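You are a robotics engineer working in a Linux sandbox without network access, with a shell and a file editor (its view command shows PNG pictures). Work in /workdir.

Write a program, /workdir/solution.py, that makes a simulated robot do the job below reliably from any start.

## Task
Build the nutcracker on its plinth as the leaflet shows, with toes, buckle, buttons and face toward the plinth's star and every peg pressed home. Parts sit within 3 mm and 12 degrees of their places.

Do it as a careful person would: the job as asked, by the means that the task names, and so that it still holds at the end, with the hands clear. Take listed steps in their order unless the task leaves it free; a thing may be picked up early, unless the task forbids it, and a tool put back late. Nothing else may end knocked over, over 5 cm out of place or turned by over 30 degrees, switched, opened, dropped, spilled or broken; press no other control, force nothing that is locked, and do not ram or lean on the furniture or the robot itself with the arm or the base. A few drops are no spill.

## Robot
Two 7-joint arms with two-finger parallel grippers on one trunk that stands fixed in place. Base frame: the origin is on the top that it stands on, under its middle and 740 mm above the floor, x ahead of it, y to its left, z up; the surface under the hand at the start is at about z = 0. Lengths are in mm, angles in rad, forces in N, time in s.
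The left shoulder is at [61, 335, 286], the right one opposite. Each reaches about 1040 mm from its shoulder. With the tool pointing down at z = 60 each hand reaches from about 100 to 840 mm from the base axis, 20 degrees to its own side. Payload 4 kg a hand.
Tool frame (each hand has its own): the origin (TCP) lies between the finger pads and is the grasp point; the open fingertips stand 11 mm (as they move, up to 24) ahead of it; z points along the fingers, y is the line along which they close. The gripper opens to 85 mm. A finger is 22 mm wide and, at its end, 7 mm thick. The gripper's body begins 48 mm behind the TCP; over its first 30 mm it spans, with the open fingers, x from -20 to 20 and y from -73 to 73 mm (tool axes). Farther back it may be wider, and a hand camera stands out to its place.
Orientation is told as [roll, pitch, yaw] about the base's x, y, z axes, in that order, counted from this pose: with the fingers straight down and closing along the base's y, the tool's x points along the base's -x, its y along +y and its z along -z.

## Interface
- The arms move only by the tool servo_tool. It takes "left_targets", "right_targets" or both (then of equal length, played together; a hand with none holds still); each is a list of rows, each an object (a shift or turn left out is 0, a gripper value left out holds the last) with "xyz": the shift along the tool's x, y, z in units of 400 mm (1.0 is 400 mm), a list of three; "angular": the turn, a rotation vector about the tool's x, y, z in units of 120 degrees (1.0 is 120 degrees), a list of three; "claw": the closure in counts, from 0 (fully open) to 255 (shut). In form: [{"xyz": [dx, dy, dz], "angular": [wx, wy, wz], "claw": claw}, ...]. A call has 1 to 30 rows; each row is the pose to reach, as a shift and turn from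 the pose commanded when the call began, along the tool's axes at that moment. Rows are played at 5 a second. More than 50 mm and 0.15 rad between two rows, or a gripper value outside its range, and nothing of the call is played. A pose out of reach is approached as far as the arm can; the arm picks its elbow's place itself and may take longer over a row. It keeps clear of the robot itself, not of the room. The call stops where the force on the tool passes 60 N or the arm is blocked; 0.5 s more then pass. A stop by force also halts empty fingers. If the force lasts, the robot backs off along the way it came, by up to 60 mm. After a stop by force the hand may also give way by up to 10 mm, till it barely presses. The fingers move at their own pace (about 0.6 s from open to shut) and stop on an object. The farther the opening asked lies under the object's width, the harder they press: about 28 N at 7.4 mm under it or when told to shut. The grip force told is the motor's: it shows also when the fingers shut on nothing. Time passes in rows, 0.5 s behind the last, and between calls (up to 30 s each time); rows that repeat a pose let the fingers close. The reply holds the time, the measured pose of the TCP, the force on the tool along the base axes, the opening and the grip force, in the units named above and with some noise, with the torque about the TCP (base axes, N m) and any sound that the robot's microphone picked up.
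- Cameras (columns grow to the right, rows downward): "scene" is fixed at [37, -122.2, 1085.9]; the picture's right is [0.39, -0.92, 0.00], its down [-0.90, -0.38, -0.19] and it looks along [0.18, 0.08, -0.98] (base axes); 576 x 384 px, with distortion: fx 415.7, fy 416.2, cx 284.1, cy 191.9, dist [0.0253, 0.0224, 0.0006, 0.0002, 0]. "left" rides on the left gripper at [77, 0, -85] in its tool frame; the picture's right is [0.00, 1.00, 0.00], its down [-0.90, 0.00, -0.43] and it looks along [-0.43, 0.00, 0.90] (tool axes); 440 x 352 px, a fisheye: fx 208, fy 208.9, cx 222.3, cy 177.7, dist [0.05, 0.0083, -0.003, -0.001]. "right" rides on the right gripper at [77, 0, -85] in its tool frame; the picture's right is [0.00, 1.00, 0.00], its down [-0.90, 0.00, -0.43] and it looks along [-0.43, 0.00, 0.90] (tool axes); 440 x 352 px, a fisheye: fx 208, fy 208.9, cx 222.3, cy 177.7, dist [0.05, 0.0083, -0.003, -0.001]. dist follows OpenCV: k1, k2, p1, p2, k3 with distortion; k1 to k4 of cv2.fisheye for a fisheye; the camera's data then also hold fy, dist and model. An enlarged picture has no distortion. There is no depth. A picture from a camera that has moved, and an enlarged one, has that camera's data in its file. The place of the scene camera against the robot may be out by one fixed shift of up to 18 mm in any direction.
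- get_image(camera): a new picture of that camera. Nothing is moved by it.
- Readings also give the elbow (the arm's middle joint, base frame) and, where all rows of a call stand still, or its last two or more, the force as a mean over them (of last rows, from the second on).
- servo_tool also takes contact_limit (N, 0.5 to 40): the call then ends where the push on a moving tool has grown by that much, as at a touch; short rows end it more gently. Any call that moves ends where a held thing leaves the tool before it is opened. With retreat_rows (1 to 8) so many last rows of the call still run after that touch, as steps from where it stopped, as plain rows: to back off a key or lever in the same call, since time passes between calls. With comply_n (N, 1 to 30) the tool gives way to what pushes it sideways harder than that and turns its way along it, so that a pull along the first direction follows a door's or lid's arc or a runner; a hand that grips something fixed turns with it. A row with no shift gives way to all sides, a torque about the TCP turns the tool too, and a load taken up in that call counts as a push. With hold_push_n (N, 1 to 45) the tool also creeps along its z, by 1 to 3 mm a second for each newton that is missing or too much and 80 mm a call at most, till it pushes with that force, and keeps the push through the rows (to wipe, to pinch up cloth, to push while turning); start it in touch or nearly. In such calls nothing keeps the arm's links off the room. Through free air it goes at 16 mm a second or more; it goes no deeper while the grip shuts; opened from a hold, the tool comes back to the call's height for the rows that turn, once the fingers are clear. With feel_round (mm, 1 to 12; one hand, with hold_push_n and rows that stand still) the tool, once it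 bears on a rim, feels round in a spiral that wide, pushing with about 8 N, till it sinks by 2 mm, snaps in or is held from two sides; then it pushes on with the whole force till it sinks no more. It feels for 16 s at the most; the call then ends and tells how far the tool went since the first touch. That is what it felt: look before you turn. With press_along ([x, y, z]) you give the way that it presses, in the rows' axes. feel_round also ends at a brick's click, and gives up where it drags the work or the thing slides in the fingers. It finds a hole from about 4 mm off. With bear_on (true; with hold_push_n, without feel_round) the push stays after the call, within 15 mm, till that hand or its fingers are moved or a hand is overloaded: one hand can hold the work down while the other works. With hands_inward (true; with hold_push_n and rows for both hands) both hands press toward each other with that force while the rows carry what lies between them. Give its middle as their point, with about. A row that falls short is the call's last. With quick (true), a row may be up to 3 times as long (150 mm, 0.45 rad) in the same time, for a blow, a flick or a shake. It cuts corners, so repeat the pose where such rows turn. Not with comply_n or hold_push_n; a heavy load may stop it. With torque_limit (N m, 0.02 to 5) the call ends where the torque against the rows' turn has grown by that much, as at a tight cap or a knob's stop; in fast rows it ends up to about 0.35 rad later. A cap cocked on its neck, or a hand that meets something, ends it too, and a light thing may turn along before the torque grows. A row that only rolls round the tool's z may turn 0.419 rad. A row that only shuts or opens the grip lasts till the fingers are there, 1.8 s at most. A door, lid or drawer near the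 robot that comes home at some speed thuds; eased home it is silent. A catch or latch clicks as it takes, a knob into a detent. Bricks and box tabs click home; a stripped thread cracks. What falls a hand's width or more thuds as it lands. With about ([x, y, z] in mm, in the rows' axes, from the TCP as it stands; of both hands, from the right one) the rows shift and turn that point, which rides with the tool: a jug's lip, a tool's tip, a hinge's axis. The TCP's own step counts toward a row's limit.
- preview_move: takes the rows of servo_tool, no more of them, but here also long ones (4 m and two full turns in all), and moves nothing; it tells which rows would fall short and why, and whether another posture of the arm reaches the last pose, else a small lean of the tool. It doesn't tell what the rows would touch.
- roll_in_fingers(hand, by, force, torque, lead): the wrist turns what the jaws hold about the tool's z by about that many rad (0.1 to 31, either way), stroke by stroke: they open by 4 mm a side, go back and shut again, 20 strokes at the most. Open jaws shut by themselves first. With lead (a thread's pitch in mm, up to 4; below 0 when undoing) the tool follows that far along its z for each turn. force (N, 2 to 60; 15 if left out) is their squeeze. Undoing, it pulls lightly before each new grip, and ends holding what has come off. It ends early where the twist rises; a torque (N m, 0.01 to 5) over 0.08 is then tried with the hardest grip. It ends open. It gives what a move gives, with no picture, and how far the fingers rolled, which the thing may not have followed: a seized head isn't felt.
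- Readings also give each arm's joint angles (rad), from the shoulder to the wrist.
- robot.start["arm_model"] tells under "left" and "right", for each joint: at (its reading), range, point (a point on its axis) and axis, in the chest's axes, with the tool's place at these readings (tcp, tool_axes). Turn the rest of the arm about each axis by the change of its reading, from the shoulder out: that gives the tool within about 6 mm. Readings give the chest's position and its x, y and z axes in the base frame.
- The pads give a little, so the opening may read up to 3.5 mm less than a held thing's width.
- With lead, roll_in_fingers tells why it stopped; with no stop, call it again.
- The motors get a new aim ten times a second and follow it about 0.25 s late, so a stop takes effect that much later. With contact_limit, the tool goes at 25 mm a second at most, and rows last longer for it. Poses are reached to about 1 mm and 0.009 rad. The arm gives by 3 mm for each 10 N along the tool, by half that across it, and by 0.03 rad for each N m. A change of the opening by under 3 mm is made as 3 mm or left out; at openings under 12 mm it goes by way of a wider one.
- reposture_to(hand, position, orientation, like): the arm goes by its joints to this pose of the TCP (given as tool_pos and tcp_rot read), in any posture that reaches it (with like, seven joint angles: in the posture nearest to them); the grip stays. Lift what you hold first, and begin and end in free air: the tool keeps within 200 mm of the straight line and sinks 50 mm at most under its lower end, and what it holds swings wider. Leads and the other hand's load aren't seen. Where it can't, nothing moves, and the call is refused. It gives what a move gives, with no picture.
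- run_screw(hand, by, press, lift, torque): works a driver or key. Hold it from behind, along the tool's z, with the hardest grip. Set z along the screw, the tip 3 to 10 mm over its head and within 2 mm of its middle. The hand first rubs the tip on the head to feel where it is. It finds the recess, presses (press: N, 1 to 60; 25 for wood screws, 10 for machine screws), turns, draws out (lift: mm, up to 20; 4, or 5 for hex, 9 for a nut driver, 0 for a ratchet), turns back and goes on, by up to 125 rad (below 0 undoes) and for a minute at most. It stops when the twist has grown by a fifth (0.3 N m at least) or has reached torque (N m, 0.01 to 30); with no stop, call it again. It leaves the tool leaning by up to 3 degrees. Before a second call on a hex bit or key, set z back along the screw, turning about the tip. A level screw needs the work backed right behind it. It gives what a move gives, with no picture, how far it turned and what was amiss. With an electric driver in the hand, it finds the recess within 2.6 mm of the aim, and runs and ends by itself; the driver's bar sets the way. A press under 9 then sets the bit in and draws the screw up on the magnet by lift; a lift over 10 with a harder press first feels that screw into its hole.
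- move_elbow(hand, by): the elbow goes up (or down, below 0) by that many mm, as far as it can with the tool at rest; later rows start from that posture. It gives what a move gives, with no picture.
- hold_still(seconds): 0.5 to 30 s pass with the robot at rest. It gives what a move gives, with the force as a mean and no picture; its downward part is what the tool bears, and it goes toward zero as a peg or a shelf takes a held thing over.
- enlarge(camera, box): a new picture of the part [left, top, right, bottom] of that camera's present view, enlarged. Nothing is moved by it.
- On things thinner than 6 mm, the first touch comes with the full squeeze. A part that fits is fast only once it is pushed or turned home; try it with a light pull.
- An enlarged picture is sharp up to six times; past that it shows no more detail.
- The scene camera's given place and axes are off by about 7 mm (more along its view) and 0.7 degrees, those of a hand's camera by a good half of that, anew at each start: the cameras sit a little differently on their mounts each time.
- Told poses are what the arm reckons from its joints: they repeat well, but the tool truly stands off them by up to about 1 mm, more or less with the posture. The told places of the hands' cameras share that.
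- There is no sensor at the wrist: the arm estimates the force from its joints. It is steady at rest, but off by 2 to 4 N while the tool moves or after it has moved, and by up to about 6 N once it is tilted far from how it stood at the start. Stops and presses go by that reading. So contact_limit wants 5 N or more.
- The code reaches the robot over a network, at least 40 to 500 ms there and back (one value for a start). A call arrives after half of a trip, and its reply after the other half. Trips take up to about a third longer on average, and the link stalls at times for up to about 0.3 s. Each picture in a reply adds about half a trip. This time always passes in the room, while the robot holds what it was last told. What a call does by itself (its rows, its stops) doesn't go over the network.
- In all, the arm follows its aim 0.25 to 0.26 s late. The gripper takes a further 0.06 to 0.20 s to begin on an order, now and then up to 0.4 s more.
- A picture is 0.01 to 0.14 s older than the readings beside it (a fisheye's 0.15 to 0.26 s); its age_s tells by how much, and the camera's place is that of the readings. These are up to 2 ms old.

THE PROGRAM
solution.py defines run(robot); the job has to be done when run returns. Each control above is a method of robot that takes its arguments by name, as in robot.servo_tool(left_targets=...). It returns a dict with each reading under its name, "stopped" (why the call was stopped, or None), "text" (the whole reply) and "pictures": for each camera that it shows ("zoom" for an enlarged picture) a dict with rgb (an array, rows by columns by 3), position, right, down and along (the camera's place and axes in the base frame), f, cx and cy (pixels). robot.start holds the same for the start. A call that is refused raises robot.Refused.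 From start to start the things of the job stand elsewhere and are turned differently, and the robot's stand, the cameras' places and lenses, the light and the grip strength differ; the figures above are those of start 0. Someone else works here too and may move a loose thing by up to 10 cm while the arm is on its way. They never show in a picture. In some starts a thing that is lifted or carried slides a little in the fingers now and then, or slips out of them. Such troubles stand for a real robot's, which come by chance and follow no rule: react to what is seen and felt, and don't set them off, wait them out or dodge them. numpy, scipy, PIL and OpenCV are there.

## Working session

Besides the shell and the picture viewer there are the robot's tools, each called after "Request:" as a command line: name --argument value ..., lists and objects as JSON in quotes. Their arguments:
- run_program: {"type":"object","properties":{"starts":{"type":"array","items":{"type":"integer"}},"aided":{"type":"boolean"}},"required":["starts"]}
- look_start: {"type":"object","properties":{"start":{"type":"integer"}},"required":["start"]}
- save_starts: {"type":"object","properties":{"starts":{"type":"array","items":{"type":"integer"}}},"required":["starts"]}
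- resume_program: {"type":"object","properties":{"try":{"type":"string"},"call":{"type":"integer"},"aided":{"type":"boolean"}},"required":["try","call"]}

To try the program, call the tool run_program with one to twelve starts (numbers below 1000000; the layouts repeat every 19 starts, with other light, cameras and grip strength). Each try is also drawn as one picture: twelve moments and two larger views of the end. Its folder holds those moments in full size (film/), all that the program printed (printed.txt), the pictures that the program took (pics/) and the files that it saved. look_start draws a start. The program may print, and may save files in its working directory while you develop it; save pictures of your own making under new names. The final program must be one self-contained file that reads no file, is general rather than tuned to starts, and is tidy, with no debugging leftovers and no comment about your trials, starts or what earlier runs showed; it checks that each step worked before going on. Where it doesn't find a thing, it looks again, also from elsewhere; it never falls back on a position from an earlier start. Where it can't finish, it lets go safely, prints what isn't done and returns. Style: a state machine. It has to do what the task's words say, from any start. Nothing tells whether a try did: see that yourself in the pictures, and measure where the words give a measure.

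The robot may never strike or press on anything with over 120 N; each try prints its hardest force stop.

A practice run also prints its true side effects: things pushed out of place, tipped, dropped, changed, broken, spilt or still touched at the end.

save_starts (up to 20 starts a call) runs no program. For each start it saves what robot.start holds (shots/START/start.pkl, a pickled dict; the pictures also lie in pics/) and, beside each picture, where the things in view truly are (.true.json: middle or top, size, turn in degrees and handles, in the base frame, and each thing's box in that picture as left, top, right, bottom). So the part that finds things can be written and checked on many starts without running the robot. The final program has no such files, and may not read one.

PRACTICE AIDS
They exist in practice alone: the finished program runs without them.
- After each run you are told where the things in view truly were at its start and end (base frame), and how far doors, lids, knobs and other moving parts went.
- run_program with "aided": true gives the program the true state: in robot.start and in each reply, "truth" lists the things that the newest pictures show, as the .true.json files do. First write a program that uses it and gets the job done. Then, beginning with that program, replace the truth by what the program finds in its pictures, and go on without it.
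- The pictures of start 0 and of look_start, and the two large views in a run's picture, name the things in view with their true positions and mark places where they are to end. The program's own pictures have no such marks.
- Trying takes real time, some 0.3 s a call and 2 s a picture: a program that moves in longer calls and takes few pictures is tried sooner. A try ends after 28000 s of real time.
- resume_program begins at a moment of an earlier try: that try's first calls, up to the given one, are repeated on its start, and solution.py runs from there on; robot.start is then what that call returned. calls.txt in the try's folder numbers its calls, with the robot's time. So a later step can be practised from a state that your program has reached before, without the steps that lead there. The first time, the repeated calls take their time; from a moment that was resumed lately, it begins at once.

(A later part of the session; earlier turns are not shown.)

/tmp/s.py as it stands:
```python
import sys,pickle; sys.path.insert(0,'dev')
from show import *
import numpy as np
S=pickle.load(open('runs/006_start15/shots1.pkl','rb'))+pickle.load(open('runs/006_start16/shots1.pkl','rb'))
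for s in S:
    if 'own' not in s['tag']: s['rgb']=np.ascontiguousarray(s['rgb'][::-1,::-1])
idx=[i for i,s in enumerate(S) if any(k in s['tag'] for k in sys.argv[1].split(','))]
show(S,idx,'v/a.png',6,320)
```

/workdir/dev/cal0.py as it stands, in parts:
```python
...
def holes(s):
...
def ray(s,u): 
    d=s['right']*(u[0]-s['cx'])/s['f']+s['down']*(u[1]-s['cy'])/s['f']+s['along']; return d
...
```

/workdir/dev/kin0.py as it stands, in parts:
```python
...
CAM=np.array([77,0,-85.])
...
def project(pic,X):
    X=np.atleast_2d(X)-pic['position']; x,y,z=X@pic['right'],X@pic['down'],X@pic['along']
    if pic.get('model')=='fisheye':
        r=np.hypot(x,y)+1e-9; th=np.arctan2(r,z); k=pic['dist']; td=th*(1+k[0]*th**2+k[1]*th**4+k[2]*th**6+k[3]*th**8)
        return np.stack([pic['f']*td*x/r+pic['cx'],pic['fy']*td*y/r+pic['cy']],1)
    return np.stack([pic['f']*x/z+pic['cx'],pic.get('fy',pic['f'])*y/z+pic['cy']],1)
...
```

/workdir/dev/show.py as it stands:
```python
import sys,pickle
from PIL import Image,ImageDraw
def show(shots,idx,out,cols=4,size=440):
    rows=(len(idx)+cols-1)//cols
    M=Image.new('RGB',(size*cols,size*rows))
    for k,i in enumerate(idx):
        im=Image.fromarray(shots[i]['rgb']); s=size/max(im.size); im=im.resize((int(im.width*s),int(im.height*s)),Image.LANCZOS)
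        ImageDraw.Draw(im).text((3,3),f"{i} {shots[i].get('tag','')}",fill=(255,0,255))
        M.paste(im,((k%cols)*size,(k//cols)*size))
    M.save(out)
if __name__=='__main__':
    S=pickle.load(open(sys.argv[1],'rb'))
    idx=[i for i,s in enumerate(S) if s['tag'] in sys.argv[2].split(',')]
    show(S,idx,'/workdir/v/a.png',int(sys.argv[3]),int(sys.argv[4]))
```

View /workdir/v/a.png

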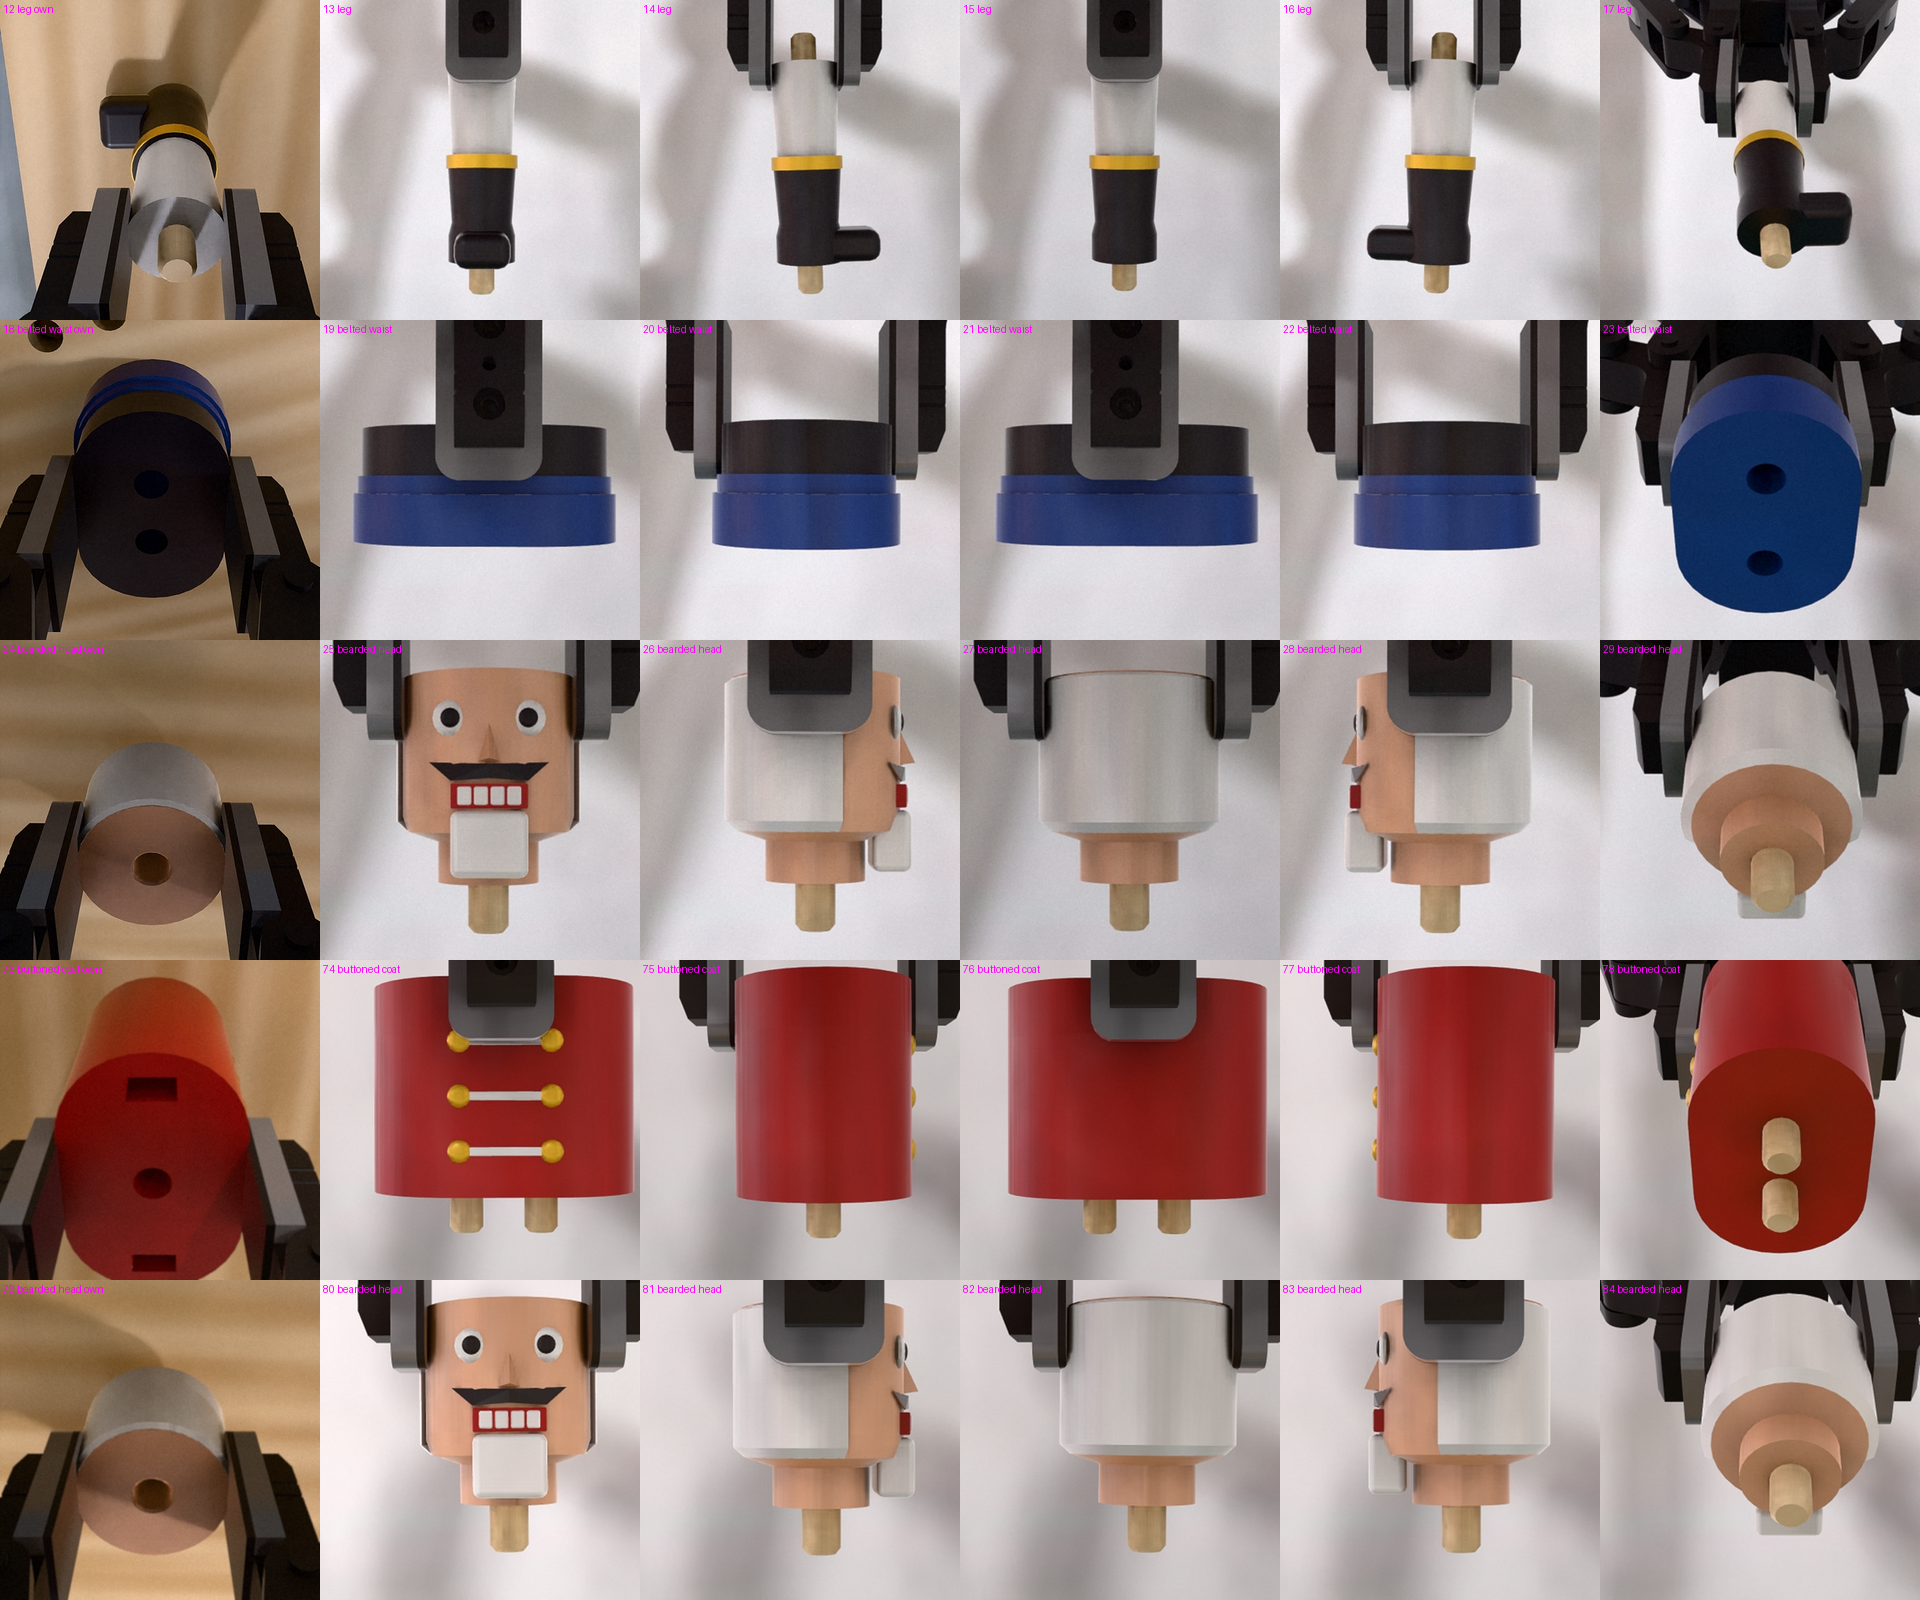

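```bash
cd /workdir; python3 /tmp/s.py hat,arm,staff
```

```text
(no output)
```

View /workdir/v/a.png

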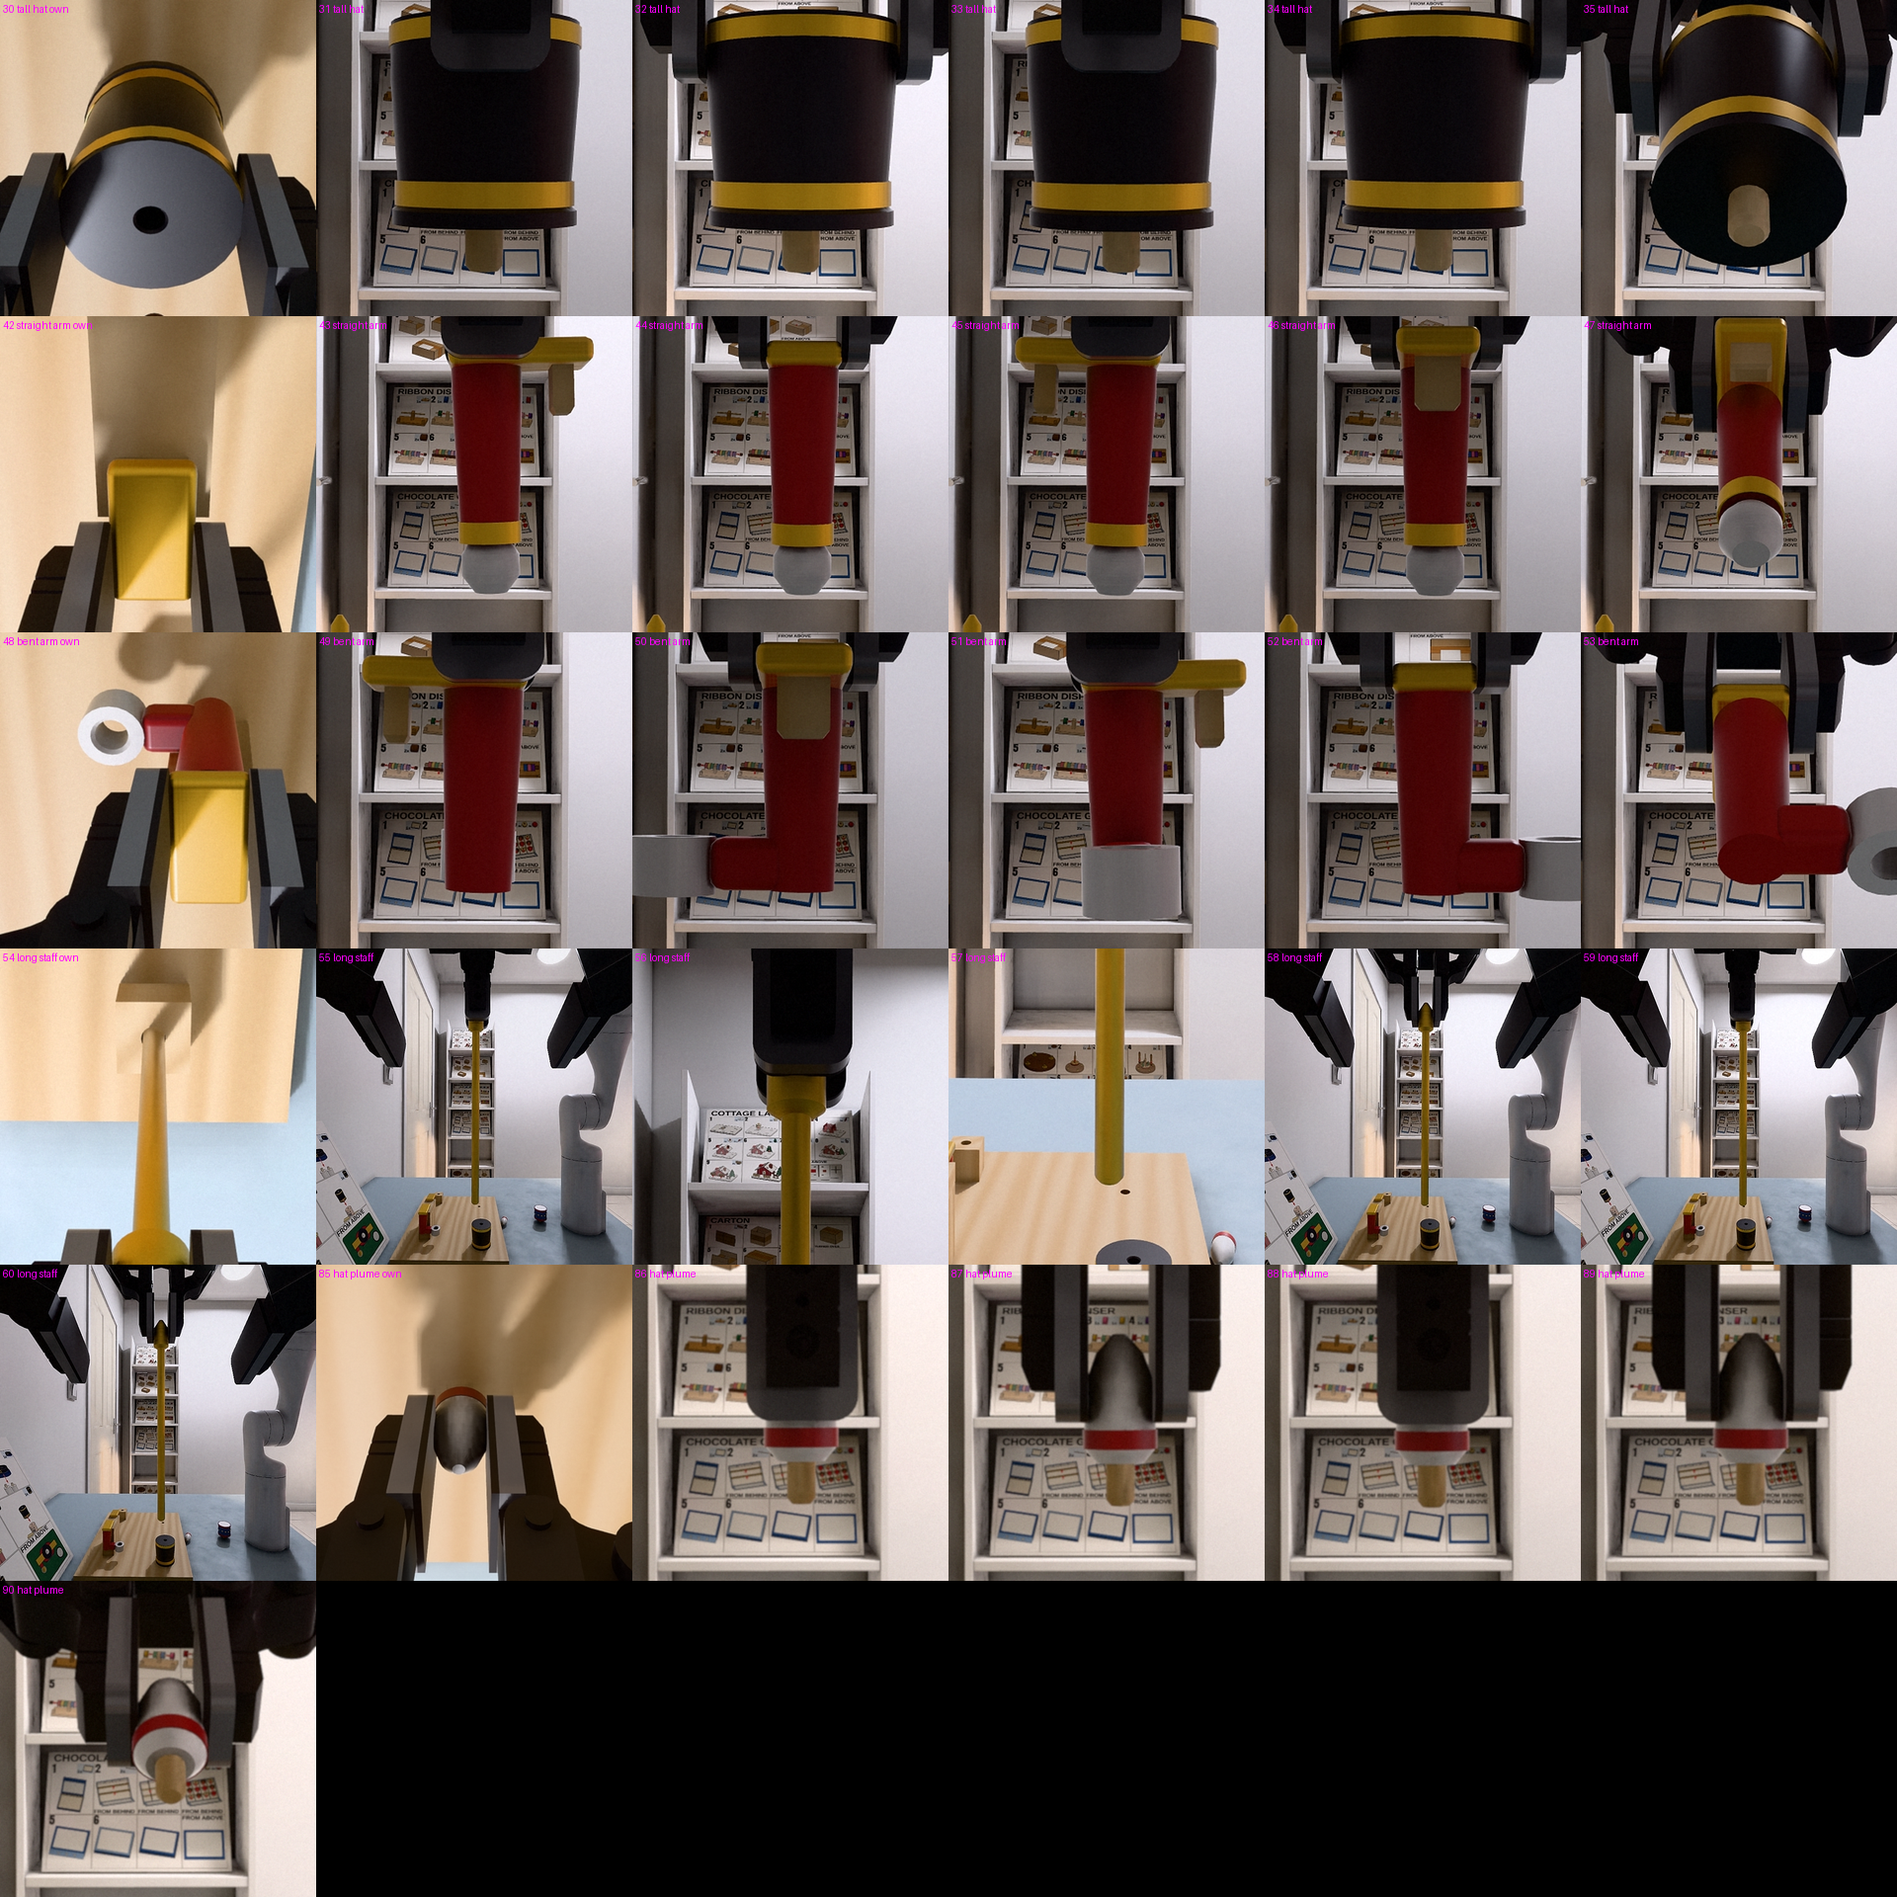

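```bash
cd /workdir/dev
cat > cal1.py <<'E'
import pickle,cv2,numpy as np
from scipy.optimize import least_squares
from kin0 import *
exec(open('cal0.py').read().split('obs=[]')[0].split("S=pickle")[1].split('\n',1)[1])
C0=Rot.from_matrix(np.array([[0,1,0],[-0.9027,0,-0.4303],[-0.4303,0,0.9027]]).T).as_matrix()
def corr(s,x,mode=0):
    C=np.array([s['right'],s['down'],s['along']]).T; p=s['position']
    if mode: p=s['tool'][0]+s['tool'][1]@CAM
    C2=C@Rot.from_rotvec(x[3:6]).as_matrix()
    return dict(s,position=p+C@x[:3],right=C2[:,0],down=C2[:,1],along=C2[:,2])
if __name__=='__main__':
  cal={}
  for run,c,yaw in(('006_start15',[347,-26],-169),('006_start16',[368,128],177),('004_start1',[386,-29],-87)):
    S=pickle.load(open(f'../runs/{run}/shots1.pkl','rb'))
    a=np.radians(yaw); Rz=np.array([[np.cos(a),-np.sin(a)],[np.sin(a),np.cos(a)]])
    ref=np.c_[np.array([[42,-21],[-39,-13],[-12.5,12],[12.5,12]])@Rz.T+c,[24]*4]
    for h in('left','right'):
        obs=[]
        for s in S:
            if s['tag']!='plinth' or s['hand']!=h: continue
            for u in holes(s):
                w=s['position']+ray(s,u)*(24-s['position'][2])/ray(s,u)[2]; j=np.argmin(np.linalg.norm(ref-w,axis=1))
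                if np.linalg.norm(ref[j]-w)<12: obs.append((s,j,u[:2]))
        if not obs: continue
        for mode in(1,0):
            def res(x):
                X=np.c_[x[6:].reshape(-1,2),[24]*4]
                return np.concatenate([project(corr(s,x,mode),X[j])[0]-u for s,j,u in obs]+[x[:3]/30,x[3:6]*10])
            r=least_squares(res,np.r_[np.zeros(6),ref[:,:2].ravel()],loss='soft_l1')
            print(run,h,mode,len(obs),'rms',np.round(r.fun[:-6].std(),2),np.round(r.x[:3],2),np.round(np.degrees(r.x[3:6]),2),np.round((r.x[6:].reshape(-1,2)-c)@Rz,2).tolist())
        cal[run,h]=r.x[:6]
  pickle.dump(cal,open('cal.pkl','wb'))
E
python3 cal1.py
```

```text
006_start15 left 1 24 rms 0.42 [  3.74  -2.61 -14.95] [-0.32 -0.42  0.41] [[47.08, -25.76], [-43.68, -15.96], [-13.04, 12.11], [14.76, 11.42]]
006_start15 left 0 24 rms 0.49 [  3.93  -4.27 -30.29] [-0.63 -0.37  0.33] [[49.96, -26.75], [-47.46, -16.41], [-14.63, 13.76], [15.22, 13.07]]
006_start15 right 1 24 rms 0.31 [  1.35   0.67 -10.62] [-0.42 -0.03 -0.59] [[47.34, -23.12], [-44.66, -15.11], [-14.22, 13.91], [13.89, 13.79]]
006_start15 right 0 24 rms 0.38 [  0.6   -0.35 -14.06] [-0.62  0.23 -1.22] [[48.67, -22.92], [-45.06, -15.89], [-14.4, 14.0], [14.22, 14.22]]
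006_start16 left 1 24 rms 0.25 [ 3.91  2.14 -3.36] [ 0.41 -0.61  0.53] [[45.84, -22.68], [-40.95, -14.48], [-12.07, 12.72], [14.44, 12.46]]
006_start16 left 0 24 rms 0.36 [  3.65   1.16 -18.13] [ 0.16 -0.39  0.21] [[48.11, -24.3], [-45.18, -16.07], [-14.32, 13.34], [14.17, 13.24]]
006_start16 right 1 24 rms 0.24 [ 1.9  -1.38 -5.24] [ 0.04  0.85 -0.73] [[45.88, -22.44], [-42.18, -15.77], [-13.46, 12.34], [13.42, 12.58]]
006_start16 right 0 24 rms 0.29 [  2.36  -2.22 -13.24] [-0.08  0.78 -0.74] [[47.56, -23.02], [-44.18, -16.06], [-14.26, 13.22], [13.75, 13.47]]
004_start1 left 1 24 rms 0.32 [-1.23 -2.21  6.91] [ 0.29 -0.09  0.34] [[41.46, -19.88], [-38.5, -12.84], [-12.0, 12.42], [12.43, 12.31]]
004_start1 left 0 24 rms 0.4 [-2.   -2.7   2.45] [0.22 0.1  0.34] [[43.18, -19.79], [-38.66, -12.6], [-11.58, 13.27], [13.44, 13.16]]
```

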